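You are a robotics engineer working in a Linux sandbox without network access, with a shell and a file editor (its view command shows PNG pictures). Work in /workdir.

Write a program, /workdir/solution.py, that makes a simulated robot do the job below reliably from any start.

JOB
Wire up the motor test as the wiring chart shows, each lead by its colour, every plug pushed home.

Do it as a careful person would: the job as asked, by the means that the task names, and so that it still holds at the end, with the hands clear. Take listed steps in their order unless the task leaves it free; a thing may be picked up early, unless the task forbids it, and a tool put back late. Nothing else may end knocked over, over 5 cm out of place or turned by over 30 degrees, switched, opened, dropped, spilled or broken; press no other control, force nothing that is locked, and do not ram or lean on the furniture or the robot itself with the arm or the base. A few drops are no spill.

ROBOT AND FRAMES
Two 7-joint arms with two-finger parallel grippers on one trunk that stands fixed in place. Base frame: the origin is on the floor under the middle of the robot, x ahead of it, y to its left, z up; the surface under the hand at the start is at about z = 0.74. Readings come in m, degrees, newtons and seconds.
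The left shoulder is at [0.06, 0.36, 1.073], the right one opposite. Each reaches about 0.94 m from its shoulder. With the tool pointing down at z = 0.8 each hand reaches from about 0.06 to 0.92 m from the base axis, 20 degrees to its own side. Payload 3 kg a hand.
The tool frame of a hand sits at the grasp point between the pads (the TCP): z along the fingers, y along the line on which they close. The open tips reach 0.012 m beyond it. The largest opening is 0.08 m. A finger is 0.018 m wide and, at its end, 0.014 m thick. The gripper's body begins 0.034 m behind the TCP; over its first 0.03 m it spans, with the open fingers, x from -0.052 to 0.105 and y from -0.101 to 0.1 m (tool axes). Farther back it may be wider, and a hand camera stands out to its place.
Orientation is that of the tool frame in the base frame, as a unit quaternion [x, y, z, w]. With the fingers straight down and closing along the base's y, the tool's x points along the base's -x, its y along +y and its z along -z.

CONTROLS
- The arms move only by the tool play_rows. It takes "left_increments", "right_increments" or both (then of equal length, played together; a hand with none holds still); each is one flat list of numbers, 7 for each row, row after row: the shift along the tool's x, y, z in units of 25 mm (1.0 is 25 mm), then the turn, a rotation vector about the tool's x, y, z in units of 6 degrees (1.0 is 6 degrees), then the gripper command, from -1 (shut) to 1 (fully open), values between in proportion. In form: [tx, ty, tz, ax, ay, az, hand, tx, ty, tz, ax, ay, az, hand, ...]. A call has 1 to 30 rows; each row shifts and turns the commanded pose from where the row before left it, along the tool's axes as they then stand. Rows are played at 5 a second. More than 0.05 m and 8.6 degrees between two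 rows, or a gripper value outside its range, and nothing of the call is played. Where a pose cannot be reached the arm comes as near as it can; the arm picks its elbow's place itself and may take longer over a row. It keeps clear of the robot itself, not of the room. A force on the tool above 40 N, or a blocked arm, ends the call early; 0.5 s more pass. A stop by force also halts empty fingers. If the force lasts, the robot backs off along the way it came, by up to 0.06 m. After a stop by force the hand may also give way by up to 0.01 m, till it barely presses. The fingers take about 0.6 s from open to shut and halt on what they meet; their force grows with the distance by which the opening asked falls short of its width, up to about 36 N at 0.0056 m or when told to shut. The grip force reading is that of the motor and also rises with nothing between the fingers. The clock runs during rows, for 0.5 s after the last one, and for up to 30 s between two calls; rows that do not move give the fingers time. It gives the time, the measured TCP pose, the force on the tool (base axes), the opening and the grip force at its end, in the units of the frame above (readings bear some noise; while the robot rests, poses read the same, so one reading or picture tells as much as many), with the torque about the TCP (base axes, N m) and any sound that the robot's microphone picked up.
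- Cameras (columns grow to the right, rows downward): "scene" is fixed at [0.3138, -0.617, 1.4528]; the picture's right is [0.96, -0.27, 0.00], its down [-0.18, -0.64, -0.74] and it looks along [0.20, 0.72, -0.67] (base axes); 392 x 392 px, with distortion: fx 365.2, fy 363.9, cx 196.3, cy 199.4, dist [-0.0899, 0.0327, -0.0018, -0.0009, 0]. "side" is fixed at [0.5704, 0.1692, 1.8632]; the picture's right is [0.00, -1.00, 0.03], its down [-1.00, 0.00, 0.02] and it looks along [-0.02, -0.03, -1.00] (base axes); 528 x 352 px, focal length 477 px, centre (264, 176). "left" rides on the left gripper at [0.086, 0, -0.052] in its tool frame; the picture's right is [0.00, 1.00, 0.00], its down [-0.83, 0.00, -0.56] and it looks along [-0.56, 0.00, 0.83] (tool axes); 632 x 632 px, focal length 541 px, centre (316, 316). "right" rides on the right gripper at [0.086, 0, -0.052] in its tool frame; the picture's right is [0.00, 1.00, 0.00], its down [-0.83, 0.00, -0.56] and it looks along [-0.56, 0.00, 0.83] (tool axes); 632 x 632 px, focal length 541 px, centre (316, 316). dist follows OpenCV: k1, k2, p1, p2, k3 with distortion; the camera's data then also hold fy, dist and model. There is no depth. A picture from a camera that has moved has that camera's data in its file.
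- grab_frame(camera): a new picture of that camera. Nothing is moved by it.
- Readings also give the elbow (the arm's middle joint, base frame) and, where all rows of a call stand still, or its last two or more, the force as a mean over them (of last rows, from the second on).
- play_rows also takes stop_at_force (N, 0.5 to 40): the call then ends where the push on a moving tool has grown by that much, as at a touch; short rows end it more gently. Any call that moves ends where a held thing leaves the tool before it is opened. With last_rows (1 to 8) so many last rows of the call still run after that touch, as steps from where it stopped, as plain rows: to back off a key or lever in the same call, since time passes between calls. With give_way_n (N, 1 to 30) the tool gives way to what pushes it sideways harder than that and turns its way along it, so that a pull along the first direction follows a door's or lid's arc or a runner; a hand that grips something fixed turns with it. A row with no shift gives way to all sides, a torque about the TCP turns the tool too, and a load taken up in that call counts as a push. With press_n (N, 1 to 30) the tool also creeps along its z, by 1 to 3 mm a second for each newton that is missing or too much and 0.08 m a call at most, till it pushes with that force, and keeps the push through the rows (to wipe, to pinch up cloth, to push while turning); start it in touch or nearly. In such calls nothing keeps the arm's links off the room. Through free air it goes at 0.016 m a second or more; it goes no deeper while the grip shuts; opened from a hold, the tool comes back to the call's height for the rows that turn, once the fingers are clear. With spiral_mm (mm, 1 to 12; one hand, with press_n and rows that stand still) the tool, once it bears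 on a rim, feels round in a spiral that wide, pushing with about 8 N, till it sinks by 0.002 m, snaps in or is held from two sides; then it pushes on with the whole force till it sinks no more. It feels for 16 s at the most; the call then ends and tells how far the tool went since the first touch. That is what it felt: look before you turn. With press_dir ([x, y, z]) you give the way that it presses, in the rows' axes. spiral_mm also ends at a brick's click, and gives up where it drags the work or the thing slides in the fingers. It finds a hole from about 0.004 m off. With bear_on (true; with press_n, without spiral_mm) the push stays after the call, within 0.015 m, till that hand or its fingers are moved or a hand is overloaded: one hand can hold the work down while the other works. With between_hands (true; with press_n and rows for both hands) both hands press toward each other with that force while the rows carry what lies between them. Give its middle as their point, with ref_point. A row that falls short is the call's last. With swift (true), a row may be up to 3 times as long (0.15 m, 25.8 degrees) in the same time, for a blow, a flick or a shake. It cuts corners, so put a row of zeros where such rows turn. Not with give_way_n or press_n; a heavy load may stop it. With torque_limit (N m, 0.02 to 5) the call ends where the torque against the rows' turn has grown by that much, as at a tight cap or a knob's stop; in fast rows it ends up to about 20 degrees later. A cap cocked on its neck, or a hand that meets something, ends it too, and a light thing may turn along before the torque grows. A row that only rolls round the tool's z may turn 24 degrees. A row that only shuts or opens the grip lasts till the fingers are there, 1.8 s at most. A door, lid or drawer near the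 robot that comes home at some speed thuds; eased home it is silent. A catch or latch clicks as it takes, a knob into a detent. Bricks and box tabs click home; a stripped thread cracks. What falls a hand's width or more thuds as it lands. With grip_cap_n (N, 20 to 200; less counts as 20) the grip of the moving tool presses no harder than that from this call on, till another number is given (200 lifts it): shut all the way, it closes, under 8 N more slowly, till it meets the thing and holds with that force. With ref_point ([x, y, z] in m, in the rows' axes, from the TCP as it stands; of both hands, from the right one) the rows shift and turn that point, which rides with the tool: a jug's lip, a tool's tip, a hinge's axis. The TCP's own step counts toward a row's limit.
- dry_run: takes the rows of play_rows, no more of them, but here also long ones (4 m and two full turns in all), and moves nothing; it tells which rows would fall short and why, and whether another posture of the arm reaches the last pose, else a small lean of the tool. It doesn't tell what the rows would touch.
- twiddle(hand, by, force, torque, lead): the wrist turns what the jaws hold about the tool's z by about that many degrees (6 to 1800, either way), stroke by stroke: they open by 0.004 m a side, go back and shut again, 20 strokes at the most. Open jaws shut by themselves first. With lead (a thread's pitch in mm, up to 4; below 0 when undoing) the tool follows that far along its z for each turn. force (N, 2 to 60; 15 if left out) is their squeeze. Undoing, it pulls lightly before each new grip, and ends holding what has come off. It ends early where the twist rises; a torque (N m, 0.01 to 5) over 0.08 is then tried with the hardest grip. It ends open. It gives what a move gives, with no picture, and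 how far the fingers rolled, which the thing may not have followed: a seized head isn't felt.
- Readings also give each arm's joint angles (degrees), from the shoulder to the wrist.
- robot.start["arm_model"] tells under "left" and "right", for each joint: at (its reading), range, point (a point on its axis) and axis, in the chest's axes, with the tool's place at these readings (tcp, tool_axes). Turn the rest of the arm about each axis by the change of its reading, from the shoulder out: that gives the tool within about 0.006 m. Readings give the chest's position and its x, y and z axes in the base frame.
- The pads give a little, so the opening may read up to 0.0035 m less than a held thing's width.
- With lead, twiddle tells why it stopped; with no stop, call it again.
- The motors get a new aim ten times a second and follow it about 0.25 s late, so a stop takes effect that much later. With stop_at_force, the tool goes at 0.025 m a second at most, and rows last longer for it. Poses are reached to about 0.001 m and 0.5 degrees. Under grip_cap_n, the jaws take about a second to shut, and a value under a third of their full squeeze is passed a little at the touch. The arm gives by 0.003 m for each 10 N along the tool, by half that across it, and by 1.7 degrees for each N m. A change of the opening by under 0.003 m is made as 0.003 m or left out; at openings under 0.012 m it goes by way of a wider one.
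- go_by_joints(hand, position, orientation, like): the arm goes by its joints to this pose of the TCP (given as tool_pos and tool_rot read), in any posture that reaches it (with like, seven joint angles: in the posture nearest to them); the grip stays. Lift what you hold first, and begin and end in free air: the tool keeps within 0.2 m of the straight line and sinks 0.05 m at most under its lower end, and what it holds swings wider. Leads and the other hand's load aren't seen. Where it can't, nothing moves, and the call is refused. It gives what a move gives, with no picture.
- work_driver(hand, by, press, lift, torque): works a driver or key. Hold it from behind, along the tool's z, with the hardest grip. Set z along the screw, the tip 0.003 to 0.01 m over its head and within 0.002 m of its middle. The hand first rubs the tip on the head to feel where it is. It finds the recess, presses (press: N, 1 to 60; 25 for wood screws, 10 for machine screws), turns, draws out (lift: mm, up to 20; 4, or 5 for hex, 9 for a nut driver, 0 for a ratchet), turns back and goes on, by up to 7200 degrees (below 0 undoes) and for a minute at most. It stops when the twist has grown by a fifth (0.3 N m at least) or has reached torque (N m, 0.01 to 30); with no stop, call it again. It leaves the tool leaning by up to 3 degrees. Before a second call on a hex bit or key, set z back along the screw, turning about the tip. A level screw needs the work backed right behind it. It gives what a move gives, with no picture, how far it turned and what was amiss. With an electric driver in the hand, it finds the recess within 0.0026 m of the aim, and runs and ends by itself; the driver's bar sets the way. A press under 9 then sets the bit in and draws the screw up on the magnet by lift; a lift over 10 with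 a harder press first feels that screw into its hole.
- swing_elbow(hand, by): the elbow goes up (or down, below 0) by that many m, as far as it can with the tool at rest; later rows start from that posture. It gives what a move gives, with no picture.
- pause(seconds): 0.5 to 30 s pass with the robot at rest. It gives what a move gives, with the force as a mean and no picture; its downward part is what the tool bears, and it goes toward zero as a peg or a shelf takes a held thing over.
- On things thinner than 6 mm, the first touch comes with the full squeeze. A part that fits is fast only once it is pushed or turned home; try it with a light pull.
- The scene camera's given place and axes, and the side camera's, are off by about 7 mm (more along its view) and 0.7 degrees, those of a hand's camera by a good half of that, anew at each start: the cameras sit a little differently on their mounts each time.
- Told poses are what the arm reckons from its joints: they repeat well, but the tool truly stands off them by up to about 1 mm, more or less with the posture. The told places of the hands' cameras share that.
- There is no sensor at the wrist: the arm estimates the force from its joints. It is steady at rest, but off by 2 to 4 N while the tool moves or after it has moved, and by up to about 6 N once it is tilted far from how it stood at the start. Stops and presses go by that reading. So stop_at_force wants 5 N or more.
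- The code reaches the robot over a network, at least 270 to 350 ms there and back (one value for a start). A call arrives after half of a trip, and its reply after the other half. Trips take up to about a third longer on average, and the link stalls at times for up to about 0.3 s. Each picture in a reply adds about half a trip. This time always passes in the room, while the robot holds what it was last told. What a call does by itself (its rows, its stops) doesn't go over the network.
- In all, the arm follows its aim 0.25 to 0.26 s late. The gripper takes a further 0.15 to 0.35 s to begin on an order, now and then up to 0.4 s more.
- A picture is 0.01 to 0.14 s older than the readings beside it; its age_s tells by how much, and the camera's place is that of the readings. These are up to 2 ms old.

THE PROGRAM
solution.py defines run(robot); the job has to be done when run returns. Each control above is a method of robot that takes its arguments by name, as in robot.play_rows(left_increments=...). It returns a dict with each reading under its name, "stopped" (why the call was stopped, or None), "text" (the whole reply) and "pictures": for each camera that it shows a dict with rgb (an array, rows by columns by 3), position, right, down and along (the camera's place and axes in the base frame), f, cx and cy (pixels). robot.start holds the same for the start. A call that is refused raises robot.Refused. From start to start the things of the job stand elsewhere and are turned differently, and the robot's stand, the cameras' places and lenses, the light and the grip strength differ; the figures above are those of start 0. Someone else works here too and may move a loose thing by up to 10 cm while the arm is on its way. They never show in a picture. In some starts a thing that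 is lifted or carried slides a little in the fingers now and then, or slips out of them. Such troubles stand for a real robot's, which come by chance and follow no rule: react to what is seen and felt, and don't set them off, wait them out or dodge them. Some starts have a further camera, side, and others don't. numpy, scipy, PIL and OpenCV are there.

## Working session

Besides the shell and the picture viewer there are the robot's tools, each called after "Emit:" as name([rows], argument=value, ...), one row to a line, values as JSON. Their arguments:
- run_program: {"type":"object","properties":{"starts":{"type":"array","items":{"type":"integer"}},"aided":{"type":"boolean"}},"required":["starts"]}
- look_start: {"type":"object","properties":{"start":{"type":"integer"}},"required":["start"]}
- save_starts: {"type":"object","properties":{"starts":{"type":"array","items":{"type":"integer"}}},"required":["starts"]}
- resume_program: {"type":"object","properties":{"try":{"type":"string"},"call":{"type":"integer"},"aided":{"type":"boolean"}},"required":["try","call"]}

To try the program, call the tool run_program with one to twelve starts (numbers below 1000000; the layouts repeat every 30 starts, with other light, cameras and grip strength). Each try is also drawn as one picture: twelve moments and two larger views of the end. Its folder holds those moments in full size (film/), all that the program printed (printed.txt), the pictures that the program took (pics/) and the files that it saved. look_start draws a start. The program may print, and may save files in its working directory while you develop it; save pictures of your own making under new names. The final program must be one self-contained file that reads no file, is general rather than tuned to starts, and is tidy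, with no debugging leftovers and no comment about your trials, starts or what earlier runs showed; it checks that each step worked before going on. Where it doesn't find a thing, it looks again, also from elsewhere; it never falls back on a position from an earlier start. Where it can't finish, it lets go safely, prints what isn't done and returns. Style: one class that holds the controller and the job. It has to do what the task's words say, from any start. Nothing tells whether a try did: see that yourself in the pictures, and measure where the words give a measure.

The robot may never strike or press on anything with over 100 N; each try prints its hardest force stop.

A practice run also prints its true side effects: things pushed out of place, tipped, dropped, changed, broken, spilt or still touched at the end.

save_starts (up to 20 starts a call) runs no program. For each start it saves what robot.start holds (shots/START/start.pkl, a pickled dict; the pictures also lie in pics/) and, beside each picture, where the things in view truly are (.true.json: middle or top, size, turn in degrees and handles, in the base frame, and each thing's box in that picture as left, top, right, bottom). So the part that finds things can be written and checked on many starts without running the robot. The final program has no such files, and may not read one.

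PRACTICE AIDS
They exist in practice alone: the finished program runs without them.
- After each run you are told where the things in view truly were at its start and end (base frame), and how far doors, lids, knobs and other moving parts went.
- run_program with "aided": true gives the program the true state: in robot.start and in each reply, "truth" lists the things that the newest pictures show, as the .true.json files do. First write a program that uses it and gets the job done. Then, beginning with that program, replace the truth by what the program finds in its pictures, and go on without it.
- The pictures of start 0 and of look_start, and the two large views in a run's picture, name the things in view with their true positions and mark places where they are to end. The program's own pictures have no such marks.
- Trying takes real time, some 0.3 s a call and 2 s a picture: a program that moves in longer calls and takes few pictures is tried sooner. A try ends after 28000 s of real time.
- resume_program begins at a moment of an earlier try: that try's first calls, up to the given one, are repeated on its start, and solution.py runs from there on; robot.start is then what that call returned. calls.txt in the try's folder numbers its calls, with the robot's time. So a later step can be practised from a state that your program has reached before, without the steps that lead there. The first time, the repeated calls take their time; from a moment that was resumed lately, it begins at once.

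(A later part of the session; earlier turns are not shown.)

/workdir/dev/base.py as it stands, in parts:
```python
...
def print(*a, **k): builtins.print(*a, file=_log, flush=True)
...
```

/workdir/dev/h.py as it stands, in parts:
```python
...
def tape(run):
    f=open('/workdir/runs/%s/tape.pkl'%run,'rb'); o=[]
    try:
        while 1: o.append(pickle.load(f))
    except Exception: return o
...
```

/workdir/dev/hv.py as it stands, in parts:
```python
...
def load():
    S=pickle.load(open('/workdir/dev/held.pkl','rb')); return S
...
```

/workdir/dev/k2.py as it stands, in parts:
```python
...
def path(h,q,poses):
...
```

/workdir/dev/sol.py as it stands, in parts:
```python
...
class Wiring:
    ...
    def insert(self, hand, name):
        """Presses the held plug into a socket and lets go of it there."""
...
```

```bash
cd /workdir; sed -n 420,700p src/d_job.py; cat src/z_dev.py build.py dev/an.sh dev/lg.sh dev/ed.py
```

```text
                self.set_fingers(helper, 0.026)
                self.move({helper: [at_pin(plug, 0.12)]})
        else:
            raise Setback(f"the pin of the {plug.colour} plug was missed")
        try:
            self.set_fingers(hand, 0.03)
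            behind = (yaw, 0, pointing(plug))
            self.must_move({hand: [goal(plug.front - plug.axis * PROUD, behind)]})
            plug = self.refit(self.look(hand), plug, (2, 1.5, 1.5, 0.2, 2))
            self.note_held(hand, plug)
            if np.abs(self.held[hand].front - [0, 0, PROUD]).max() > 0.0015:
                self.must_move({hand: [goal(plug.front - plug.axis * PROUD, behind)]})
                self.note_held(hand, plug)
        finally:
            width = self.set_fingers(hand, 0)
            self.set_fingers(helper, 0.026)
            self.move({helper: [at_pin(plug, 0.06)]})
        if not 0.009 < width < 0.0128:
            raise Setback(f"the {plug.colour} plug was not taken over")
        self.carry(hand, [goal(self.place(hand), (yaw / 2, 0, 0))], {helper: [self.parking(helper)]})

    # ------------------------------------------------------------------ plugging in

    def tip_in_hand(self, hand):
        """The tip of the held pin in the tool's axes; pictures show it too far along the line of sight."""
        held = self.held[hand]
        return held.front + held.axis * PIN + self.tip_error[hand] * np.array([0.7, 0, -1])

    def tip(self, hand):
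        return self.place(hand) + self.axes(hand) @ self.tip_in_hand(hand)

    def over(self, hand, hole, height, yaw, step=0.045):
        """The goal in which the held plug stands upright with its tip this high over the hole."""
        attitude = (yaw, 0, -self.slant(hand))
        return goal(hole + UP * height - tool_axes(attitude) @ self.tip_in_hand(hand), attitude, step=step)

    def sight_socket(self, hand, name, yaw, lift):
        """Looks at a socket from above, or from beside where it glares; gives its hole and the view."""
        hole = self.socket(name)
        for shift in ((0, 0, 0), (0, 0.04, 0), (0, -0.04, 0), (0.04, 0, 0.02)):
            self.carry(hand, lift + [self.over(hand, hole + turned(yaw) @ shift, 0.065, yaw, 0.03)])
            view, lift = self.sight_held(hand), []
            found, clearness = self.find_ring(view, hole, 0.014)
            note("ring", ((found - hole) * 1000).round(1), "%.2f" % clearness)  #D
            if not self.sits_well(hand):
                raise Slid(f"the {self.held[hand].colour} plug slid in the fingers")
            if clearness > 0.08:
                self.boxes[name.split()[0]].place += found - hole
                return found, view
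        raise Moved(f"the socket {name} was not where it had been")

    def line_up(self, hand, name, yaw):
        """Clears a socket of cables and brings the pin close over it; gives the place of its hole."""
        high, lift = self.over(hand, self.socket(name), 0.97 - PROUD - PIN - self.socket(name)[2], yaw), []
        if self.twists(hand, high):
            self.swing_to(hand, high)
        for length in (0.014, 0.02, 0.026, None):
            hole, view = self.sight_socket(hand, name, yaw, lift)
            way = self.cable_over(view, hole, self.laid)
            if way is None or length is None:
                break
            lift = self.sweep(hand, hole, yaw, way, length)
        self.carry(hand, [self.over(hand, hole, 0.04, yaw, 0.03), self.over(hand, hole, 0.014, yaw, 0.02)])
        closer, clearness = self.find_ring(self.sight_held(hand), hole, 0.004)
        note("ring", ((closer - hole) * 1000).round(1), "%.2f" % clearness)  #D
        if not self.sits_well(hand):
            raise Slid(f"the {self.held[hand].colour} plug slid in the fingers")
        return closer if clearness > 0.08 else hole

    def sweep(self, hand, hole, yaw, way, length):
        """Pushes a cable off a socket with the held plug's pin; gives the goals that lift it again."""
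        def room(way):
            end = self.over(hand, hole + way * length, 0, yaw)
            return self.gap(self.hand_points(end.place, end.attitude, 0.012)).min()

        way = way if room(way) > min(0.002, room(-way)) else -way
        start, end = hole - way * 0.011, hole + way * length
        note("sweep", way, length, room(way))  #D
        self.carry(hand, [self.over(hand, start, 0.04, yaw, 0.03), self.over(hand, start, 0.012, yaw, 0.02)])
        self.move({hand: [self.over(hand, start, 0.0005, yaw, 0.004), self.over(hand, end, 0.0005, yaw, 0.004)]},
                  stop_at_force=8)
        return [self.over(hand, end - way * 0.003, 0.01, yaw, 0.005), self.over(hand, end, 0.04, yaw, 0.03)]

    def insert(self, hand, name):
        """Presses the held plug into a socket and lets go of it there."""
        colour = self.held[hand].colour
        yaw = self.plugging_yaw(hand, name, self.anchor(colour))
        note("insert", name, hand, "yaw", yaw)  #D
        hole = self.line_up(hand, name, yaw)
        for mouth in self.feel_for(hand, hole, yaw):
            if self.press(hand, 26):
                self.tip_error[hand] += 0.4 * np.clip(hole[2] - PIN - self.tip(hand)[2], -0.002, 0.002)
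                break
            if self.tip(hand)[2] < mouth[2] - 0.0065:
                if not self.ease_home(hand, mouth, yaw):
                    self.stuck.add(name)
                break
        else:
            raise Slid(f"the {colour} plug did not find the socket {name}")
        note("home", name, name not in self.stuck, ((self.tip(hand) - hole) @ tool_axes((yaw, 0, 0)) * 1000).round(1), "tip_error %.1f" % (1000 * self.tip_error[hand]))  #D
        self.home[name] = colour
        del self.held[hand]
        self.set_fingers(hand, 0.024)
        self.move({hand: [goal(self.place(hand) + UP * 0.03, self.attitude(hand), step=0.015),
                          goal([*self.place(hand)[:2], 0.99], self.attitude(hand))]})

    def feel_for(self, hand, hole, yaw):
        """Pecks round a hole with the pin; yields the place of its mouth whenever the pin sinks in.

        The picture tells the tip's place only along a slanting line of sight, so the height of a
        touch beside the hole also tells how far beside it was.
        """
        sight = self.axes(hand) @ (self.tip_in_hand(hand) - CAMERA_PLACE)
        slant = sight * [1, 1, 0] / -sight[2]
        ahead = unit(slant)
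        aside = np.cross(UP, ahead)
        touches = []
        for forth, side in ((0, 0), (0, 0), (1.3, 0), (-1.3, 0), (0, 1.4), (0, -1.4), (2.6, 0), (-2.6, 0),
                            (1.3, 1.4), (-1.3, -1.4), (1.3, -1.4), (-1.3, 1.4)):
            late = min(touches, default=0)
            mouth = hole + (forth * ahead + side * aside) / 1000 + 0.7 * late * slant - UP * late
            for _ in range(2):
                self.carry(hand, [self.over(hand, mouth, 0.003, yaw, 0.005)])
                if span(self.tip(hand), mouth) < 0.0006:
                    break
            stroke = (mouth - UP * 0.0055 - self.tip(hand)) @ self.axes(hand)
            start = self.tip(hand)  #D
            for stroke in (stroke, 0.003 * unit(stroke)):
                ran = self.play({hand: [self.row(hand, stroke / 2)] * 2}, 1)
                depth = mouth[2] - self.tip(hand)[2]
                note("peck", (forth, side), "start", ((start - mouth) * 1000).round(1), "end", ((self.tip(hand) - mouth) * 1000).round(1), "depth %.1f" % ((depth + late) * 1000), "F", self.force(hand))  #D
                if not (ran and 0.0018 < depth < 0.0047):
                    break
            if ran and depth >= 0.0047:
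                yield mouth
            touches.append(depth + late)
            self.play({hand: [self.row(hand, 0.013 * UP @ self.axes(hand))]})
            if min(touches) < -0.005:
                return

    def press(self, hand, push):
        """Pushes the held plug down and takes the load off again; tells whether it snapped home."""
        way = (-UP @ self.axes(hand)).tolist()
        self.play({hand: [self.row(hand)] * 8}, press_n=push, press_dir=way)
        snapped = "snap" in str(self.state.get("heard"))
        note("press", push, snapped, self.tip(hand), "F", self.force(hand), "w", self.width(hand))  #D
        self.play({hand: [self.row(hand)] * 4}, press_n=4, press_dir=way)
        return snapped

    def ease_home(self, hand, mouth, yaw):
        """Lets a plug that binds in its socket right itself, takes it anew and presses again."""
        for _ in range(3):
            standing = Thing(colour=self.held[hand].colour, axis=-UP,
                             front=np.append(mouth[:2], self.held_plug(hand).front[2]))
            self.set_fingers(hand, 0.018)
            standing = self.refit(self.look(hand), standing, (2, 1.5, 1, 2, 2))
            self.move({hand: [goal(standing.front + UP * PROUD, (yaw, 0, 0))]})
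            if self.set_fingers(hand, 0) < 0.007:
                raise Setback(f"the {standing.colour} plug fell out of its socket")
            self.note_held(hand, standing)
            if self.press(hand, 30):
                return True
        return False

    # ------------------------------------------------------------------ the job

    def wire(self, colour):
        """Brings one loose plug of this colour into a socket, or to where the other hand can."""
        sockets = self.open_sockets(colour)
        grasp = self.pick(colour)
        hand = grasp.hand
        name = min(sockets, key=lambda n: (not self.reaches(hand, self.socket(n)),
                                           n in BACK_ROW, span(self.socket(n), self.shoulder(hand))))
        if len(sockets) == 2:
            where = self.lay_out(hand, self.socket(name), [n for n in sockets if n != name or not grasp.direct])
        else:
            where = self.turning_place(hand, self.anchor(colour) + [-0.15, -0.04 * SIDE[hand], 0])
        if not grasp.direct:
            return self.put_down(hand)
        for tries_left in (2, 1, 0):
            if not self.sits_well(hand):
                self.turn_plug(hand, where)
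            try:
                return self.insert(hand, name)
            except Slid as slid:
                note("SLID", slid)  #D
                if not tries_left:
                    raise
                self.untwist(hand)

    def recover(self):
        """Lays down what is held and lifts the hands."""
        for hand in SIDE:
            if hand in self.held and self.width(hand) < 0.007:
                del self.held[hand]
            if hand not in self.held:
                self.opening[hand] = max(self.opening[hand], 0.024)
            self.rise(hand, 0.95)
        for hand in list(self.held):
            self.put_down(hand)

    def next_lead(self, setbacks):
        """The front sockets come first, as the cables fall toward the robot; a troublesome lead waits."""
        leads = [colour for colour in LEADS if self.open_sockets(colour) and setbacks[colour] < 6]
        return min(leads, default=None, key=lambda colour: (
            setbacks[colour] // 3, len(self.open_sockets(colour)),
            sum(name in BACK_ROW for name in self.chart[colour]), span(*map(self.socket, self.chart[colour]))))

    def check_seated(self):
        """Looks at every seated plug, and takes those that are gone off the list."""
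        views = [self.develop(shot) for shot in self.photograph(
            {hand: self.viewpoint(np.array([0.6, y, LYING]), 0.48, tilt=12) for hand, y in zip(SIDE, (0.22, -0.12))})]
        note("seated", {name: round(max(self.stands_in(view, name) for view in views), 2) for name in self.home})  #D
        gone = [name for name in self.home if not self.shows(views, name)]
        if gone:
            self.survey()
            gone = [name for name in gone if not self.shows(self.overview, name)]
        for name in gone:
            del self.home[name]
            self.stuck.discard(name)
        return not gone

    def work(self):
        setbacks, surveyed = dict.fromkeys([None, *LEADS], 0), False
        for _ in range(60):
            colour = None
            try:
                self.recover()
                if not surveyed:
                    self.survey()
                    surveyed = True
                colour = self.next_lead(setbacks)
                if sum(setbacks.values()) >= DEV_SETBACKS or self.state["clock"] > 1900:  #D
                    self.check_seated()  #D
                    break  #D
                if colour:
                    note("=====", colour, self.open_sockets(colour))  #D
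                    self.wire(colour)
                elif self.check_seated():
                    break
            except Setback as setback:
                note("SETBACK", setback)  #D
                setbacks[colour] += 1
                if isinstance(setback, Moved) or setbacks[colour] % 2 == 0:
                    surveyed = False
                if setbacks[None] > 3:
                    break
        self.recover()
        self.clear_hands()
        print("not plugged:", [name for colour in self.chart for name in self.open_sockets(colour)], self.stuck)
import os, pickle, time, builtins  #D
np.set_printoptions(precision=4, suppress=True, linewidth=250)  #D
_LOG = open("log.txt", "a") if "/runs/" in os.getcwd() else None  #D
_TAPE = [None]  #D
def note(*a):  #D
    t = _TAPE[0]  #D
    s = " ".join(str(x) for x in a).replace("array", "").replace("np.float64", "").replace("np.float32", "")  #D
    builtins.print(("%3d %4.0f " % (t.n, t.clock) if t else "") + s, file=_LOG, flush=True)  #D
class Tape:  #D
    def __init__(s, robot, replay=None, upto=0):  #D
        s.r, s.n, s.clock, s.upto, s.truth = robot, 0, 0, upto, None  #D
        s.Refused = robot.Refused if robot else KeyError  #D
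        s.old = []  #D
        if replay:  #D
            f = open(replay + "/tape.pkl", "rb")  #D
            try:  #D
                while len(s.old) <= upto: s.old.append(pickle.load(f))  #D
            except EOFError: pass  #D
        s.out = open("tape.pkl", "wb") if robot else None  #D
        s.start = s.keep("start", {}, None if replay else robot.start)  #D
        _TAPE[0] = s  #D
    def keep(s, name, kw, reply):  #D
        if reply is None:  #D
            name0, kw, packed = s.old[s.n]  #D
            assert name0 == name, (s.n, name0, name)  #D
            reply = packed if isinstance(packed, str) else dict(packed, pictures={k: dict(p, rgb=cv2.imdecode(p["rgb"], 1)) for k, p in packed.get("pictures", {}).items()})  #D
        else:  #D
            packed = reply if isinstance(reply, str) else dict(reply, pictures={k: dict(p, rgb=cv2.imencode(".png", p["rgb"])[1]) for k, p in (reply.get("pictures") or {}).items()})  #D
        if s.out: pickle.dump((name, kw, packed), s.out); s.out.flush()  #D
        if isinstance(reply, str): raise s.Refused(reply)  #D
        s.clock = reply.get("clock", s.clock) or s.clock; s.truth = reply.get("truth", s.truth)  #D
        return reply  #D
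    def __getattr__(s, name):  #D
        def call(**kw):  #D
            s.n += 1  #D
            if s.n <= s.upto and s.n < len(s.old): return s.keep(name, kw, None)  #D
            if s.r is None: raise SystemExit("end of tape")  #D
            try: reply = getattr(s.r, name)(**kw)  #D
            except s.Refused as e: reply = str(e)  #D
            return s.keep(name, kw, reply)  #D
        return call  #D
def true_plugs(colour):  #D
    t = _TAPE[0]  #D
    return [(x["centre"], x["yaw"] - 90, x["tilt"]) for x in (t and t.truth or []) if x["name"] == colour + " plug"]  #D
DEV_SETBACKS = 4  #D
import sys,glob,re
mode=sys.argv[1] if len(sys.argv)>1 else 'dev'
src=''.join(open(f).read() for f in sorted(glob.glob('/workdir/src/*.py')))
if mode=='final':
    src=''.join(l for l in src.splitlines(True) if not l.rstrip().endswith('#D')).rstrip()+'\n'
else:
    rep='%r, %d'%('/workdir/runs/'+sys.argv[2],int(sys.argv[3])) if len(sys.argv)>3 else 'None'
    src+='\ndef run(robot):\n    try: Wiring(Tape(robot, %s)).%s()\n    except Exception:\n        import traceback; note(traceback.format_exc()); raise\n'%(rep,'survey' if mode=='survey' else 'work')
open('/workdir/dev/sol.py','w').write(src)
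if mode!='lib': open('/workdir/solution.py','w').write(src)
compile(src,'s','exec'); print(len(src.splitlines()),'lines')
#!/bin/bash
for r in /workdir/runs/$1_start*; do echo "## $(basename $r) pecks $(grep -c peck $r/log.txt) sweeps $(grep -c ' sweep' $r/log.txt) $(grep ' seated' $r/log.txt | tail -1 | grep -o '0\.[0-9]*' | sort | head -2 | tr '\n' ' ')"; grep "SETBACK\|SLID\|STOP\|shake\|outward\|REFUSED\|False\|press 30\|Trace\|Error" $r/log.txt | cut -c1-${2:-150}; done
#!/bin/bash
# usage: lg.sh run from to [pattern to drop]
awk -v a=$2 -v b=$3 '$1+0>=a && $1+0<=b' /workdir/runs/$1/log.txt | grep -v "${4:- box \|dots\|chart\|{.bla}" | cut -c1-${5:-190}
def sub(f, old, new, cnt=1):
    s=open(f).read(); assert s.count(old)>=1, old; open(f,'w').write(s.replace(old,new,cnt))
def between(f, a, b, new):
    s=open(f).read(); i=s.index(a); j=s.index(b,i) if b else len(s); open(f,'w').write(s[:i]+new+s[j:])
A='/workdir/src/a_head.py'; B='/workdir/src/b_motion.py'; D='/workdir/src/d_job.py'; C='/workdir/src/c_vision.py'; Z='/workdir/src/z_dev.py'
```

```bash
cd /workdir; cat src/c_vision.py
```

```text
    # ------------------------------------------------------------------ seeing

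    def snapshot(self, hand):
        picture = self.robot.grab_frame(camera=hand)["pictures"][hand]
        return Thing(hand=hand, rgb=picture["rgb"].astype("f4"), focal=picture["f"],
                     centre=np.array([picture["cx"], picture["cy"]]) - 0.5,
                     place=np.array(picture["position"], float),
                     axes=np.array([picture[key] for key in ("right", "down", "along")], float).T,
                     tool=self.place(hand), tool_axes=self.axes(hand), width=self.width(hand))

    def calibrate(self, shots):
        """Finds a hand camera's colour cast, and from the pads' edges its true place on the hand."""
        shot = shots[0]
        grey = blur(np.mean([np.log(s.rgb.mean(2) + 20) for s in shots], 0), 1.3)
        across, down = cv2.Sobel(grey, cv2.CV_32F, 1, 0) / 8, cv2.Sobel(grey, cv2.CV_32F, 0, 1) / 8
        half, edges = np.mean([s.width for s in shots]) / 2, []
        for side in (-1, 1):
            for start, end, slope in (((0.009, 0.0092, -0.0055), (0.009, 0.0092, 0.0065), side * across),
                                      ((0.007, 0.00815, -0.0065), (-0.007, 0.00815, -0.0065), side * across),
                                      ((0.009, 0.002, 0.0084), (0.009, 0.008, 0.0084), -0.5 * down)):
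                points = (np.linspace(start, end, 10) + [0, half, 0]) * [1, side, 1]
                edges.append(((points @ shot.tool_axes.T + shot.tool - shot.place) @ shot.axes, slope))

        def match(shifts, roll=0.0):
            total = 0
            for points, slope in edges:
                local = (points - shifts[:, None]) @ turned(roll)
                found = sample(slope, local[..., :2] / local[..., 2:] * shot.focal + shot.centre)
                total = total + np.sqrt(np.maximum(found.mean(1), 1e-4))
            return total / len(edges)

        shifts = np.concatenate([lattice(np.arange(-0.012, 0.012, 0.0003), np.arange(-0.013, 0.013, 0.0004),
                                         depth).reshape(-1, 3) for depth in np.arange(-0.018, 0.018, 0.0007)])
        first = np.append(shifts[match(shifts).argmax()] * 1000, 0)
        best = minimize(lambda x: -match(x[None, :3] / 1000, x[3])[0], first, method="Nelder-Mead",
                        options=dict(initial_simplex=np.vstack([first, first + 0.3 * np.eye(4)]),
                                     xatol=0.01, fatol=1e-6))
        table = np.median(np.concatenate([s.rgb[20:300:4, ::4].reshape(-1, 3) for s in shots]), 0)
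        gain = WOOD_RGB / table
        gain /= gain.mean()
        note("calibrate", shot.hand, best.x.round(2), round(-best.fun, 2), gain.round(2), table)  #D
        return Thing(shift=best.x[:3] / 1000, roll=best.x[3], gain=gain.astype("f4"),
                     level=float(table @ gain + 18), quality=-best.fun)

    def develop(self, shot):
        """Adds the true camera pose, chroma and brightness, and a mask of the own fingers."""
        camera = self.cameras[shot.hand]
        view = Thing(**vars(shot))
        view.place, view.axes = shot.place + shot.axes @ camera.shift, shot.axes @ turned(camera.roll)
        view.rgb = shot.rgb * camera.gain + 6
        soft = blur(view.rgb, 0.7)
        total = soft.sum(2)
        chroma = -np.diff(soft, axis=2) / total[..., None]
        wooden = np.linalg.norm(chroma - WOOD, axis=2) < 0.035
        level = np.median(total[wooden]) if wooden.mean() > 0.15 else 0.8 * camera.level
        view.tones = np.dstack([chroma, np.log(total / level)]).astype("f4")
        view.free = np.ones(total.shape, "f4")
        for side in (-1, 1):
            corners = np.array([(x, side * (shot.width / 2 + y), z) for x in (-0.0095, 0.0095) for y, z in (
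                (-0.0005, 0.011), (0.013, 0.011), (-0.0005, -0.008), (0.018, -0.008), (0.012, -0.034),
                (0.036, -0.034))]) @ shot.tool_axes.T + shot.tool
            cv2.fillConvexPoly(view.free, cv2.convexHull(pixels(view, corners).astype("i4")), 0.0)
        view.shares = {}
        return view

    def look(self, hand):
        return self.develop(self.snapshot(hand))

    @staticmethod
    def share(view, colour):
        """How much each pixel looks like a lead of this colour, from 0 to 1."""
        if colour not in view.shares:
            way = np.array(LEADS[colour]) - WOOD
            length = np.linalg.norm(way)
            offset = view.tones[..., :2] - WOOD
            along, beside = offset @ way / length ** 2, offset @ [-way[1], way[0]] / length
            if colour == "black":
                dark = -view.tones[..., 2]
                share = (np.clip(2 * dark + 1.6 * np.minimum(along, 1) - 1.2, 0, 1) * np.clip(along / 0.3, 0, 1)
                         * np.clip(4 * dark - 0.4, 0, 1) * np.clip(4.4 - 2 * along, 0, 1))
            else:
                share = np.clip((along - 0.3) / 0.4, 0, 1)
            share *= np.exp(-0.5 * (beside / 0.07) ** 2)
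            view.shares[colour] = share.astype("f4")
        return view.shares[colour]

    @staticmethod
    def find_ring(view, guess, reach=0.006):
        """The middle of the socket ring near the guess, and how clear it is."""
        circle = np.array([heading(angle) for angle in range(0, 360, 12)])
        rings = np.array([0.0012, 0.0027, 0.0044, 0.0082, 0.0108])[:, None, None] * circle
        tones = view.tones * np.float32([1, 1, 0.15])
        centre = np.array(guess, float)
        for radius, pitch in ((reach, 0.0005), (0.0006, 0.0001)):
            steps = np.arange(-radius, radius + 1e-9, pitch)
            centres = (lattice(steps, steps) + centre).reshape(-1, 3)
            where = pixels(view, centres[:, None, None] + rings)
            seen = sample(tones, where)
            valid = sample(view.free, where[:, 4]) > 0.99

            def typical(values):
                return np.sort(values * valid, 1)[:, 5:24].mean(1)

            step = seen[:, 3] - seen[:, 4]
            outline = typical(np.einsum("nkc,nc->nk", step, unit(np.median(step, 1))))
            hole, rim, face = seen[:, 0, :, 2], seen[:, 1, :, 2], seen[:, 2, :, 2]
            core = np.maximum(typical(rim - np.maximum(hole, face)), 0.5 * typical(face - hole))
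            score = outline + np.maximum(core, 0)
            centre = centres[score.argmax()]
        return centre, float(score.max())

    def cable_over(self, view, hole, colours):
        """The way from a hole to the cable that crosses its socket, if one does."""
        circle = np.array([heading(angle) for angle in range(0, 360, 5)])
        chords = []
        for colour in colours:
            share = sample(self.share(view, colour), pixels(view, hole + np.multiply.outer((0.012, 0.0135), circle)))
            ridge = share.mean(0) - np.maximum(np.roll(share, 5, 1), np.roll(share, -5, 1)).mean(0)
            first = ridge.argmax()
            second = np.where(circle @ circle[first] < 0.5, ridge, 0).argmax()
            offset = 0.0127 * np.linalg.norm(circle[first] + circle[second]) / 2
            if ridge[second] > 0.15: note("   ridge", colour, ridge[first].round(2), ridge[second].round(2), offset.round(4))  #D
            if ridge[second] > 0.35 and offset < 0.009:
                way = unit(np.cross(circle[first] - circle[second], UP))
                chords.append((offset, way if way @ circle[first] > 0 else -way))
                note("cable", colour, "offset %.1f" % (offset * 1000), ridge[first].round(2), ridge[second].round(2))  #D
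        return min(chords, key=lambda chord: chord[0])[1] if chords else None

    def socket(self, name):
        box, label = name.split()
        return self.on_box(self.boxes[box], *BOXES[box]["sockets"][label][:2])

    @staticmethod
    def on_box(box, x, y):
        return box.place + turned(box.yaw) @ [x, y, 0]

    def match_box(self, name, views):
        """Matches a painted plan of the box to the views, then sets it by its socket rings."""
        model, pitch = BOXES[name], 0.002
        x0, x1, y0, y1 = model["body"]
        plan = lattice(np.arange(x0 + 0.004, x1 - 0.002, pitch), np.arange(y0 + 0.004, y1 - 0.002, pitch))
        weights = np.float32([1, 1, 0.02 if name == "stand" else 0.08])
        tone = {key: np.float32([a, b, np.log(c)]) * weights for key, (a, b, c) in PAINTS.items()}
        painted = np.zeros(plan.shape, "f4") + tone[model["paint"]]
        for paint, area in model["marks"]:
            painted[within(plan, area)] = tone[paint]
        for x, y, paint in model["sockets"].values():
            painted[np.linalg.norm(plan - [x, y, 0], axis=2) < 0.0095] = tone[paint]
        painted = blur(painted, 0.8)

        steps, middle = np.arange(-0.44, 0.44, pitch), np.array([0.63, 0.05, model["top"]])
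        mosaic, cover = 0, 1e-6
        for view in views:
            where = pixels(view, lattice(steps, steps) + middle)
            glare = sample(blur(view.tones[..., 2], 5), where)
            weight = 1e4 * (sample(view.free, where) * np.exp(
                -((where - view.centre) ** 2).sum(2) / 250 ** 2 - 6 * glare))[..., None]
            tones = view.tones * weights
            for colour in set(self.laid) - {"black", "red", model["paint"]}:
                tones[blur(self.share(view, colour), 1.5) > 0.15] = tone[model["paint"]]
            mosaic, cover = mosaic + weight * sample(blur(tones, 1.5), where), cover + weight
        mosaic, guesses = (mosaic / cover).astype("f4"), []
        for yaw in range(-90, 91, 3) if name in self.boxes else range(-36, 37, 3):
            image = sample(mosaic, ((lattice(steps, steps) @ turned(yaw).T)[..., 1::-1] - steps[0]) / pitch)
            score = cv2.matchTemplate(image, painted, cv2.TM_CCOEFF_NORMED)
            mean = cv2.boxFilter(image[..., :2], -1, plan.shape[1::-1], anchor=(0, 0))
            score -= 3 * np.linalg.norm(mean - painted[..., :2].mean((0, 1)), axis=2)[:len(score), :score.shape[1]]
            for i, j in peaks(score, 2, 15):
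                place = middle + turned(yaw) @ ([steps[i], steps[j], 0] - plan[0, 0])
                guesses.append(Thing(name=name, place=place, yaw=yaw, score=float(score[i, j])))
        rivals = []
        for guess in sorted(guesses, key=lambda g: -g.score):
            if len(rivals) < 3 and all(span(guess.place, rival.place) > 0.03 for rival in rivals):
                rivals.append(guess)
        for rival in rivals:
            rival.score += 2 * min(self.set_by_rings(rival, views), 0.2)
        note("box", name, [(r.place[:2].round(3), round(r.yaw), round(r.score, 2)) for r in rivals])  #D
        return [rival for rival in rivals if rival.score > 0.5]

    def shows(self, views, name):
        """Whether the views show a socket's plug, or else its ring, where it is thought to be."""
        if name in self.home:
            return any(self.stands_in(view, name) > 0.45 for view in views)
        return any(self.find_ring(view, self.socket(name))[1] > 0.08 for view in views)

    def find_boxes(self, views):
        """Takes the best set of matches in which no two boxes share a place."""
        def matches(name):
            if name in self.boxes and all(self.shows(views, f"{name} {label}") for label in BOXES[name]["sockets"]):
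                return [self.boxes[name]]
            return self.match_box(name, views) + ([Thing(**vars(self.boxes[name]) | {"score": 0.75})] if self.boxes else [])

        sets = [boxes for boxes in product(*map(matches, BOXES))
                if all(span(self.on_box(a, 0.03, 0), self.on_box(b, 0.03, 0)) > 0.08
                       for a, b in combinations(boxes, 2))]
        if sets:
            self.boxes = {box.name: box for box in max(sets, key=lambda boxes: sum(b.score for b in boxes))}
        return bool(sets)

    def set_by_rings(self, box, views):
        """Shifts and turns a box onto the rings of its empty sockets; gives their mean clearness."""
        planned, found, scores = [], [], []
        for label, (x, y, _) in BOXES[box.name]["sockets"].items():
            if f"{box.name} {label}" not in self.home:
                guess = self.on_box(box, x, y)
                rings = [self.find_ring(view, guess) for view in views
                         if sample(view.free, pixels(view, guess)) > 0.99]
                centre, score = max(rings, key=lambda ring: ring[1], default=(guess, 0.0))
                scores.append(score)
                if score > 0.05:
                    planned.append([x, y, 0])
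                    found.append(centre)
        if len(found) > 1:
            a, b = np.array(planned) - np.mean(planned, 0), np.array(found) - np.mean(found, 0)
            box.yaw = bearing([(a * b).sum(), np.cross(a, b)[:, 2].sum()])
        if found:
            box.place = np.mean(found, 0) - turned(box.yaw) @ np.mean(planned, 0)
        return float(np.mean(scores)) if scores else 0.1

    def read_chart(self, view, foot):
        """Pairs the terminals by the colours of their dots on the chart, which leans near foot."""
        size = view.focal / np.linalg.norm(view.place - foot)
        paper = ((np.linalg.norm(view.tones[..., :2] - PAINTS["white"][:2], axis=2) < 0.05)
                 & (view.tones[..., 2] > np.percentile(view.tones[..., 2], 95) - 0.55)).astype("u1")
        clear = view.free * self.off_solids(view)
        _, labels, stats, _ = cv2.connectedComponentsWithStats(cv2.morphologyEx(
            cv2.morphologyEx(paper * (clear > 0), cv2.MORPH_CLOSE, np.ones((5, 5))),
            cv2.MORPH_OPEN, np.ones((5, 5))))
        if len(stats) < 2:
            return {}
        sheet = np.zeros(paper.shape, "f4")
        cv2.fillConvexPoly(sheet, cv2.convexHull(cv2.findNonZero(
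            (labels == 1 + stats[1:, cv2.CC_STAT_AREA].argmax()).astype("u1"))), 1.0)
        steps = np.arange(-16, 17) / size
        radius = np.linalg.norm(lattice(steps, steps), axis=2)
        disc, halo = (radius < 0.0042).astype("f4"), ((radius > 0.008) & (radius < 0.012)).astype("f4")
        around = cv2.filter2D(paper.astype("f4"), -1, halo / halo.sum())
        white = np.median(view.tones[(sheet > 0) & (paper > 0)], 0)
        ink = np.clip((white[2] - 0.6 - view.tones[..., 2]) / 0.4, 0, 1) * (
            np.linalg.norm(view.tones[..., :2] - white[:2], axis=2) < 0.08)
        hues = {colour: unit(np.array(chroma) - white[:2]) for colour, chroma in LEADS.items() if colour != "black"}
        tint = view.tones[..., :2] - white[:2]
        dots = []
        for colour in LEADS:
            dyed = ink if colour == "black" else np.clip(
                np.linalg.norm(tint, axis=2) / 0.08 - 0.7, 0, 1) * (unit(tint) @ hues[colour] > 0.9)
            score = cv2.filter2D(dyed.astype("f4"), -1, disc / disc.sum()) * np.minimum(around / 0.6, 1)
            score = blur(score * sheet * clear, 1)
            for i, j in peaks(score, 2, int(0.015 * size)):
                dots.append(Thing(colour=colour, score=score[i, j], place=on_plane(
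                    view, (j, i), foot, unit(np.array([-1.0, 0.0, 0.6])))))
        note("dots", [(d.colour[:3], round(float(d.score), 2)) for d in dots])  #D
        if min(dot.score for dot in dots) < 0.55:
            return {}

        def misfit(row):
            places = np.array([dot.place for dot in row])
            return np.linalg.svd(places - places.mean(0))[1][1]

        back = sorted(min(combinations(dots, 6), key=misfit), key=lambda dot: -dot.place[1])
        along = unit(back[-1].place - back[0].place)
        front = sorted((dot for dot in dots if all(dot is not b for b in back)), key=lambda dot: dot.place @ along)

        def depth(dot):
            return np.linalg.norm(np.cross(dot.place - back[0].place, along))

        note('chart', misfit(back), [d.colour[:3] for d in back], [(d.colour[:3], round(depth(d), 3)) for d in front])  #D
        if misfit(back) > 0.022 or min(depth(dot) for dot in front) < 0.02:
            return {}
        order = back + sorted(front[:2], key=depth) + sorted(front[2:4], key=depth) + front[4:]
        names = BACK_ROW + ["stand A", "stand C", "stand B", "stand D", "voltmeter NEG", "voltmeter POS"]
        return {colour: [name for name, dot in zip(names, order) if dot.colour == colour] for colour in LEADS}

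    def find_plugs(self, view, colour, ground=TABLE):
        """The plugs of a colour that lie flat on ground of this height, the clearest first."""
        share = self.share(view, colour) * view.free
        steps = np.arange(-0.4, 0.4, 0.0015)
        floor = lattice(steps, steps) + on_plane(view, view.centre, (ground + RADIUS) * UP)
        where = pixels(view, floor)
        image = sample(share, where)
        likely = (blur(image, 2) > 0.5) & (blur(image, 10) < 0.6) & (sample(self.off_solids(view, ground, 0), where) > 0.5)
        middles = floor[likely]
        middles = middles[(self.ground(middles) == ground) & within(middles, WORKTOP)]
        layers = np.dstack([share, np.maximum(share, 0.5 * (1 - view.free))]) - 0.5

        def mean(layer, xs, ys, angle):
            points = lattice(np.linspace(*xs), [y * side for y in ys for side in (-1, 1)]).reshape(-1, 3)
            return sample(layers, pixels(view, middles[:, None] + points @ turned(angle).T))[..., layer].mean(1) + 0.5

        scores = np.zeros((36, len(middles)))
        for k in range(36 if len(middles) else 0):
            barrel = mean(0, (-0.012, 0.012, 7), (0.001, 0.004), k * 10)
            flanks = mean(1, (-0.017, 0.017, 8), (0.0085, 0.011), k * 10)
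            front = mean(1, (0.019, 0.026, 3), (0.003, 0.005), k * 10)
            neck = mean(0, (-0.028, -0.017, 5), (0.001,), k * 10)
            shoulders = mean(1, (-0.031, -0.022, 3), (0.005, 0.0075), k * 10)
            scores[k] = (barrel - flanks) * (1 - 0.8 * front) * (1 - 0.7 * shoulders) * (0.4 + 0.6 * neck)
        plugs = []
        while len(plugs) < 6 and scores.size and scores.max() > 0.3:
            k, n = np.unravel_index(scores.argmax(), scores.shape)
            axis = heading(k * 10)
            guess = Thing(colour=colour, front=middles[n] + axis * BARREL / 2, axis=axis)
            plug = self.fit_plug(view, guess, turned(k * 10), (3, 3, 0.3, 1, 10))
            plug.score = scores[k, n] * (0.6 * plug.sides + 0.4 * plug.face) * (0.4 + 0.3 * sum(self.ends(view, plug)))
            plug.view, plug.ground = view, ground
            plug.parts = (scores[k, n], *self.ends(view, plug))  #D
            plugs.append(plug)
            scores[:, within((middles - middles[n]) @ turned(k * 10), (-0.028, 0.015, -0.008, 0.008))] = 0
        return sorted((plug for plug in plugs if plug.score > 0.2), key=lambda plug: -plug.score)

    def ends(self, view, plug):
        """How clearly a lying plug has a pin before it and a cable behind it, each from 0 to 1."""
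        frame = turned(bearing(plug.axis))
        lengths = np.linspace(0.002, 0.022, 9)[:, None] * [1, 0, 0] + np.array([0, -0.005, 0.005])[:, None, None] * [0, 1, 0]
        tails = np.array([lengths @ turned(180 + bend).T + [-back, shift, -0.002] for bend in range(-120, 121, 6)
                          for back in (0.04, 0.046) for shift in (-0.002, 0, 0.002)])
        where = pixels(view, plug.front + tails @ frame.T)
        if plug.colour == "black":
            seen = -sample(view.tones[..., 2], where) / 0.4
        else:
            seen = sample(self.share(view, plug.colour), where) / 0.6
        ridge = np.where(sample(view.free, where[:, 0]) > 0.5, np.clip(seen[:, 0] - seen[:, 1:].max(1), 0, 1), 0.6)
        strip = lattice(np.linspace(0.006, 0.012, 5), [-0.0045, -0.001, 0, 0.001, 0.0045])
        tones = sample(view.tones * np.float32([1, 1, 0.15]), pixels(view, plug.front + strip @ frame.T))
        contrast = np.linalg.norm(tones[:, 1:4, None] - tones[:, None, ::4], axis=3).min(2).max(1)
        return float(np.clip(contrast / 0.07, 0, 1).mean()), float(ridge.mean(1).max())

    @staticmethod
    def outline(view, front, axis):
        """Pixels on a plug's outline and their outward normals, for one pose or many."""
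        along, radius, angle, end = SPOTS.T[..., None]
        axis = axis[..., None, :]
        centres = front[..., None, :] + along * axis
        ahead = ((view.place - centres) * axis).sum(-1, keepdims=True)
        toward = view.place - centres - ahead * axis
        grazing = np.minimum(radius / np.linalg.norm(toward, axis=-1, keepdims=True), 0.99)
        near = np.where(end == 0, grazing, -np.sign(ahead) * end * np.cos(np.radians(angle)))
        radial = near * unit(toward) + np.sign(angle) * np.sqrt(1 - near ** 2) * np.cross(axis, unit(toward))
        points = centres + radius * radial
        tangent = np.where(end == 0, axis, np.cross(axis, radial))
        outward = np.where(end == 0, radial, end * axis)
        where = pixels(view, points)
        normal = unit(pixels(view, points + 1e-4 * tangent) - where)[..., ::-1] * [1, -1]
        return where, normal * np.sign(((pixels(view, points + 1e-4 * outward) - where) * normal).sum(-1))[..., None]

    def trace(self, view, colour, where, normal, scope):
        """Moves outline pixels along their normals onto the barrel's edge; tells how sure each is."""
        offsets = np.arange(-scope, scope + 0.01, 0.5)
        normal = normal[:, None]
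        line = where[:, None] + offsets[:, None] * normal
        contrast = np.linalg.norm(np.sqrt(sample(view.rgb, line + 1.2 * normal))
                                  - np.sqrt(sample(view.rgb, line - 1.2 * normal)), axis=2)
        share = self.share(view, colour)
        drop = sample(share, line - 3 * normal) - sample(share, line + 3 * normal)
        merit = (np.minimum(contrast, 2 + 0.2 * contrast) * np.clip(drop + 0.1, 0, 0.5)
                 * np.exp(-0.5 * (offsets / scope) ** 2))
        rough = offsets[merit.argmax(1)]
        weight = (contrast * np.exp(-0.5 * ((offsets - rough[:, None]) / 2) ** 2)) ** 4 + 1e-9
        offset = (weight * offsets).sum(1) / weight.sum(1)
        return where + offset[:, None] * normal[:, 0], np.clip((merit.max(1) - 0.15) / 0.4, 0, 1)

    def fit_plug(self, view, plug, frame, leeway):
        """Fits a barrel to the edges in a view.

        The frame's first axis lies along the plug. The leeway is how far off the guess may be: in
        shifts along the frame's axes (mm), then in turns about its second and third (degrees).
        """
        leeway = np.array(leeway, float)

        def posed(x):
            axis = Rotation.from_rotvec(frame @ [0, x[3], x[4]], degrees=True).apply(plug.axis)
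            return plug.front + frame @ x[:3] / 1000 + (axis - plug.axis) * BARREL / 2, axis

        def misses(x):
            return ((self.outline(view, *posed(x))[0] - edges) * normals).sum(1)

        def residuals(x):
            miss = misses(x)
            return np.append(0.85 * trust * np.sign(miss) * np.sqrt(np.log1p(miss ** 2)), x / leeway)

        x = np.zeros(5)
        for scope in (0.004, 0.002, 0.0008):
            where, normals = self.outline(view, *posed(x))
            edges, trust = self.trace(view, plug.colour, where, normals,
                                      2 + scope * view.focal / np.linalg.norm(view.place - plug.front))
            trust[ON_PIN] = 0
            x = least_squares(residuals, x, x_scale=leeway, max_nfev=15, xtol=1e-3, ftol=1e-3).x
        agree = trust * (np.abs(misses(x)) < 1.5)
        front, axis = posed(x)
        return Thing(colour=plug.colour, front=front, axis=axis,
                     sides=float(agree[PARTS == "sides"].mean()), face=float(agree[PARTS == "face"].mean()))

    def edges(self, view, colour):
        """Edge strength in 16 directions: of the edges that lead out of this colour, and of all."""
        def slopes(image):
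            return np.stack([cv2.Sobel(image, cv2.CV_32F, *order) / 8 for order in ((1, 0), (0, 1))], -1)

        light = slopes(np.sqrt(blur(view.rgb, 1)))
        own = slopes(blur(-1.5 * view.tones[..., 2] if colour == "black" else self.share(view, colour), 1.5))
        maps = []
        for angle in np.arange(16) * 22.5:
            across, along = turned(angle).T[:2, :2].astype("f4")
            step = np.maximum(np.linalg.norm(light @ across, axis=2) - 0.7 * np.linalg.norm(light @ along, axis=2), 0)
            strength = 1.25 * step / (step + 0.25)
            maps.append([strength * np.clip(own @ across / -0.04, 0, 1), strength])
        return np.array(maps)

    def find_held(self, view, plug, turns):
        """Finds a plug between the pads, where it may have slid and turned by one of these angles."""
        side, middle = view.tool_axes[:, 1], self.middle(plug)
        sight = unit(middle - view.place)
        frame = np.array([np.cross(side, sight), sight, side]) / 1000
        sharp = self.edges(view, plug.colour)
        broad = np.array([[cv2.dilate(image, np.ones((5, 7))) for image in pair] for pair in sharp])
        share = blur(self.share(view, plug.colour), 2) - 0.5

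        def posed(x):
            axes = Rotation.from_rotvec(x[:, 3:] * side, degrees=True).apply(plug.axis)
            return middle + x[:, :3] @ frame + axes * BARREL / 2, axes

        def merit(x, maps):
            fronts, axes = posed(x)
            where, normal = self.outline(view, fronts, axes)
            way = np.round(np.arctan2(normal[..., 1], normal[..., 0]) * 8 / np.pi).astype(int) % 16
            column, row = np.clip(np.round(where), 0, len(share) - 1).astype(int).transpose(2, 0, 1)
            cosine = axes @ -sight
            sine = np.sqrt(1 - cosine ** 2)
            shown = ~ON_PIN | (np.outer(sine, SPOTS[:, 0] - 0.0005) > -RADIUS * cosine[:, None])
            seen = maps[way, ON_PIN.astype(int), row, column] * shown
            left, right = np.split((seen - 0.45 * shown)[:, PARTS == "pin"], 2, 1)
            neck, pin = (sample(share, pixels(view, fronts + axes * length)) for length in (-0.04, 0.01))
            shift = x[:, :3] @ frame
            sag = np.abs((np.cross(axes, side) * shift).sum(1))
            return (sum(weight * seen[:, PARTS == part].mean(1)
                        for part, weight in (("sides", 1), ("face", 1.2), ("back", 0.8), ("tip", 0.5)))
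                    + 0.06 * sine * (left + right + 2 * np.minimum(left, right)).sum(1) + 0.3 * (neck - pin)
                    - 0.012 * np.minimum(np.abs(x[:, 3]), 20 + 0.2 * np.abs(x[:, 3]))
                    - 30 * np.linalg.norm(shift, axis=1) - 60 * np.minimum(sag, 0.004))

        grid = np.array(list(product(range(-10, 11), (-4, 0, 4), (-1, 0, 1), turns)), float)
        scores, found, chance = merit(grid, broad), [], np.random.default_rng(0)
        for _ in range(4):
            best = grid[scores.argmax()]
            scores[(np.abs(grid - best) < [2.5, 9, 9, 11]).all(1)] = -np.inf
            for spread in (1, 0.6, 0.35, 0.2):
                near = best + chance.normal(size=(200, 4)) * [0.6, 2, 0.5, 3 * (len(turns) > 1)] * spread
                best = near[np.argsort(merit(near, sharp))[-8:]].mean(0)
            found.append(best)
        fronts, axes = posed(np.array(found))
        scores = merit(np.array(found), sharp)
        return Thing(colour=plug.colour, front=fronts[scores.argmax()], axis=axes[scores.argmax()], score=scores.max())

    def ground(self, points):
        """Height of the table or of the box top under these points."""
        height = np.full(points.shape[:-1], TABLE)
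        for name, box in self.boxes.items():
            height[within((points - box.place) @ turned(box.yaw), BOXES[name]["body"])] = BOXES[name]["top"]
        return height

    def off_solids(self, view, ground=TABLE, margin=0.005):
        """Mask of the pixels that show no box or seated plug that rises above this ground."""
        mask = np.ones(view.free.shape, "f4")
        for origin, yaw, (x0, x1, y0, y1), top in self.solids():
            if top > ground:
                corners = np.array(list(product((x0 - margin, x1 + margin), (y0 - margin, y1 + margin), (ground, top))))
                where = pixels(view, corners @ turned(yaw).T + origin * [1, 1, 0])
                cv2.fillConvexPoly(mask, cv2.convexHull(np.clip(where, -1e4, 1e4).astype("i4")), 0.0)
        return mask

    def stands_in(self, view, name):
        """How much of its plug a view shows upright in a socket, from 0 to 1."""
        steps = np.arange(-0.006, 0.0061, 0.002)
        feet = lattice(steps, steps).reshape(-1, 1, 3) + self.socket(name)
        where = pixels(view, feet + np.linspace(0.003, 0.036, 12)[:, None] * UP)
        return float(sample(blur(self.share(view, self.home[name]) * view.free, 2), where).mean(1).max())
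```

```bash
cd /workdir; grep -h "peck" runs/022_start*/log.txt | awk '{for(i=1;i<=NF;i++) if($i=="depth") print $(i+1)}' | sort -n | uniq -c | awk '{printf "%s:%s ", $2,$1}'; echo; grep -h -B0 "peck" runs/022_start{10,2}/log.txt | awk '{d=0; for(i=1;i<=NF;i++) if($i=="depth") d=$(i+1); if (d<4.7) print}' | cut -c1-150 | head -50
```

```text
-1.2:1 -0.9:1 -0.6:1 -0.5:1 -0.2:1 -0.1:1 0.0:2 0.1:1 0.2:1 0.3:3 0.4:1 0.5:3 0.6:3 0.7:3 0.8:1 0.9:1 1.0:1 1.1:1 1.2:2 1.4:1 1.5:1 1.8:2 1.9:4 2.0:2 2.1:4 2.2:1 2.3:3 2.4:2 2.5:2 2.7:3 2.8:3 2.9:4 3.0:6 3.1:4 3.2:7 3.3:14 3.4:10 3.5:6 3.6:7 3.7:6 3.8:10 3.9:6 4.0:7 4.1:4 4.2:4 4.3:6 4.4:2 4.5:5 4.6:5 4.7:2 4.8:3 4.9:1 5.0:5 5.1:5 5.2:3 5.3:2 5.4:2 5.5:3 5.6:2 5.7:1 5.8:2 5.9:2 6.0:1 6.1:3 6.2:2 6.3:3 6.4:2 6.5:2 6.6:6 6.7:8 6.8:4 6.9:8 7.0:4 7.1:3 7.2:6 7.3:6 7.4:6 7.5:4 7.7:2 7.9:1 8.0:1 8.1:1 8.2:1 8.4:1 8.5:2 8.7:1 8.8:1 8.9:1 9.0:2 
 38   86 peck (0, 0) start [-0.2  0.2  3.3] end [ 0.8 -0.4 -2.7] depth 2.7 F [ 0.8 -1.7  2.9]
--
 71  154 peck (0, 0) start [ 0.4 -0.2  2.6] end [-0.2 -0.1 -3.7] depth 3.7 F [-1.4  0.1  6.2]
--
102  224 peck (0, 0) start [ 0.  -0.4  3. ] end [ 0.4 -0.2 -3.6] depth 3.6 F [-1.3  1.4  5.1]
--
138  302 peck (0, 0) start [ 0.3 -0.2  3.8] end [-0.4 -0.3 -3.8] depth 3.8 F [-2.2 -0.7  7.1]
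--
171  378 peck (0, 0) start [-0.6 -0.   2.9] end [ 0.6 -0.3 -3.7] depth 3.7 F [-3.  -0.3  4.8]
--
204  445 peck (0, 0) start [0.1 0.3 3.4] end [ 0.4  0.2 -3.1] depth 3.1 F [-1.4  0.2  3.2]
--
237  517 peck (0, 0) start [ 0.3 -0.1  3.1] end [ 0.2  0.2 -3.3] depth 3.3 F [ 1.1 -1.7  3.1]
--
272  590 peck (0, 0) start [-0.3  0.7  2.3] end [-0.  -0.2 -3.3] depth 3.3 F [-2.9  2.1  4.8]
273  592 peck (0, 0) start [-0.3  0.7  2.3] end [-0.  -0.  -4.6] depth 4.6 F [-3.6  1.2  7.1]
--
277  597 peck (0, 0) start [ 1.2 -1.   4.7] end [ 1.2 -0.7  4.6] depth 0.0 F [-3.  -3.6 22.5]
--
280  601 peck (1.3, 0) start [-0.2 -0.4  2.1] end [ 1.   0.1 -3.6] depth 3.6 F [1.2 4.1 4.9]
281  602 peck (1.3, 0) start [-0.2 -0.4  2.1] end [ 1.1  0.1 -4.5] depth 4.5 F [0.2 3.8 7.9]
--
284  606 peck (-1.3, 0) start [-0.4 -0.3  4.2] end [-0.3  0.1 -1.1] depth 1.1 F [-2.6  0.  10.7]
--
287  610 peck (0, 1.4) start [-0.1  0.5  4. ] end [ 0.1  1.4 -3.5] depth 3.5 F [-1.9  5.1  2.9]
--
320  683 peck (0, 0) start [-0.1 -0.4  3.1] end [-0.1 -0.3 -3.9] depth 3.9 F [-1.8 -1.4  5. ]
--
355  758 peck (0, 0) start [ 0.  -0.4  2.9] end [-0.  -0.5 -1.9] depth 1.9 F [-1.5 -2.1  5.5]
356  760 peck (0, 0) start [ 0.  -0.4  2.9] end [-0.  -0.4 -1.9] depth 1.9 F [-3.5 -2.   9.6]
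--
--
392  837 peck (0, 0) start [-0.4  0.3  2.9] end [-0.4  0.3 -3.4] depth 3.4 F [-5.5  1.7  7.3]
393  838 peck (0, 0) start [-0.4  0.3  2.9] end [-0.2  0.2 -4.6] depth 4.6 F [-6.8  1.9 10. ]
--
--
--
406  855 peck (-1.3, 0) start [-0.8 -0.4  3. ] end [ 3.  -0.   0.1] depth 4.5 F [-6.6 -0.7 10. ]
--
409  859 peck (0, 1.4) start [0.2 0.1 3.9] end [0.5 0.1 3.8] depth 0.7 F [-5.4  1.5 20.5]
--
412  863 peck (0, -1.4) start [-0.2  0.   3.3] end [ 2.  -1.3 -2.8] depth 3.5 F [-1.   0.2  4.3]
413  864 peck (0, -1.4) start [-0.2  0.   3.3] end [ 2.  -1.3 -3.3] depth 4.0 F [-3.1 -1.   8.5]
--
416  868 peck (2.6, 0) start [ 0.  -0.   3.4] end [ 0.   0.2 -0. ] depth 0.7 F [-5.4 -0.5 12.6]
--
419  872 peck (-2.6, 0) start [ 0.1 -0.6  3.6] end [-0.1  0.1 -2.7] depth 3.4 F [-3.9  2.8  6.1]
420  873 peck (-2.6, 0) start [ 0.1 -0.6  3.6] end [-0.1  0.1 -3.1] depth 3.8 F [-5.4  2.   9.3]
--
424  878 peck (1.3, 1.4) start [ 0.2 -0.4  3.2] end [ 0.1 -0.7 -0. ] depth 0.7 F [-1.9  1.2  9.2]
```

```bash
cd /workdir; grep -n "box voltmeter\|=====\|SETBACK\|outward" runs/022_start10/log.txt | cut -c1-200; python3 - <<'E'
import sys; sys.path.insert(0,'dev')
import pickle
f=open('runs/022_start10/tape.pkl','rb'); n=0; last=None
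try:
    while True:
        name,kw,r=pickle.load(f)
        if isinstance(r,dict) and r.get('truth'):
            for t in r['truth']:
                if 'volt' in t['name'] and 'centre' in t:
                    k=(t['name'],tuple(round(v,3) for v in t['centre']),round(t['yaw']))
                    if t['name']=='voltmeter' and k!=last: print(n,k); last=k
        n+=1
except EOFError: pass
E
```

```text
12:  9    9 box voltmeter [(([ 0.551, -0.158]), -3, 1.22), (([ 0.555, -0.127]), -30, 0.56), (([ 0.545, -0.194]), 27, 0.6)]
19: 12   27 ===== green ['stand D', 'voltmeter POS']
57: 43   96 ===== green ['voltmeter POS']
95: 76  163 ===== purple ['stand C', 'voltmeter NEG']
133:107  233 ===== purple ['stand C']
174:143  312 ===== black ['supply NEG', 'stand A']
214:176  388 ===== black ['supply NEG']
253:209  456 ===== blue ['ammeter NEG', 'stand B']
294:242  526 ===== blue ['ammeter NEG']
345:292  620 ===== red ['supply POS', 'switch IN']
385:325  692 ===== red ['switch IN']
428:364  773 ===== yellow ['switch OUT', 'ammeter POS']
514:451  929 ===== yellow ['switch OUT']
567:501 1035 box voltmeter [(([ 0.541, -0.136]), -15, 0.95), (([0.81 , 0.126]), 12, 0.9), (([0.814, 0.16 ]), -3, 0.85)]
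```

```bash
cd /workdir; python3 - <<'E'
import pickle
f=open('runs/022_start10/tape.pkl','rb'); n=0; last=None; names=set()
try:
    while True:
        name,kw,r=pickle.load(f)
        if isinstance(r,dict) and r.get('truth'):
            for t in r['truth']:
                names.add(t['name'])
                if t['name']=='green plug' and t['centre'][2]>0.795 and t['centre'][2]<0.805 and t['centre'][1]<-0.1:
                    k=(t['name'],tuple(round(v,3) for v in t['centre']))
                    if k!=last: print(n,k); last=k
        n+=1
except EOFError: pass
print(names)
E
ls runs/022_start10 | head -20
```

```text
73 ('green plug', (0.55, -0.187, 0.801))
152 ('green plug', (0.537, -0.164, 0.801))
{'purple lead', 'yellow lead', 'black lead', 'red lead', 'green lead', 'red plug', 'green plug', 'blue lead', 'blue plug', 'yellow plug', 'black plug'}
calls.txt
film
film.png
log.txt
pics
printed.txt
solution.py
tape.pkl
```

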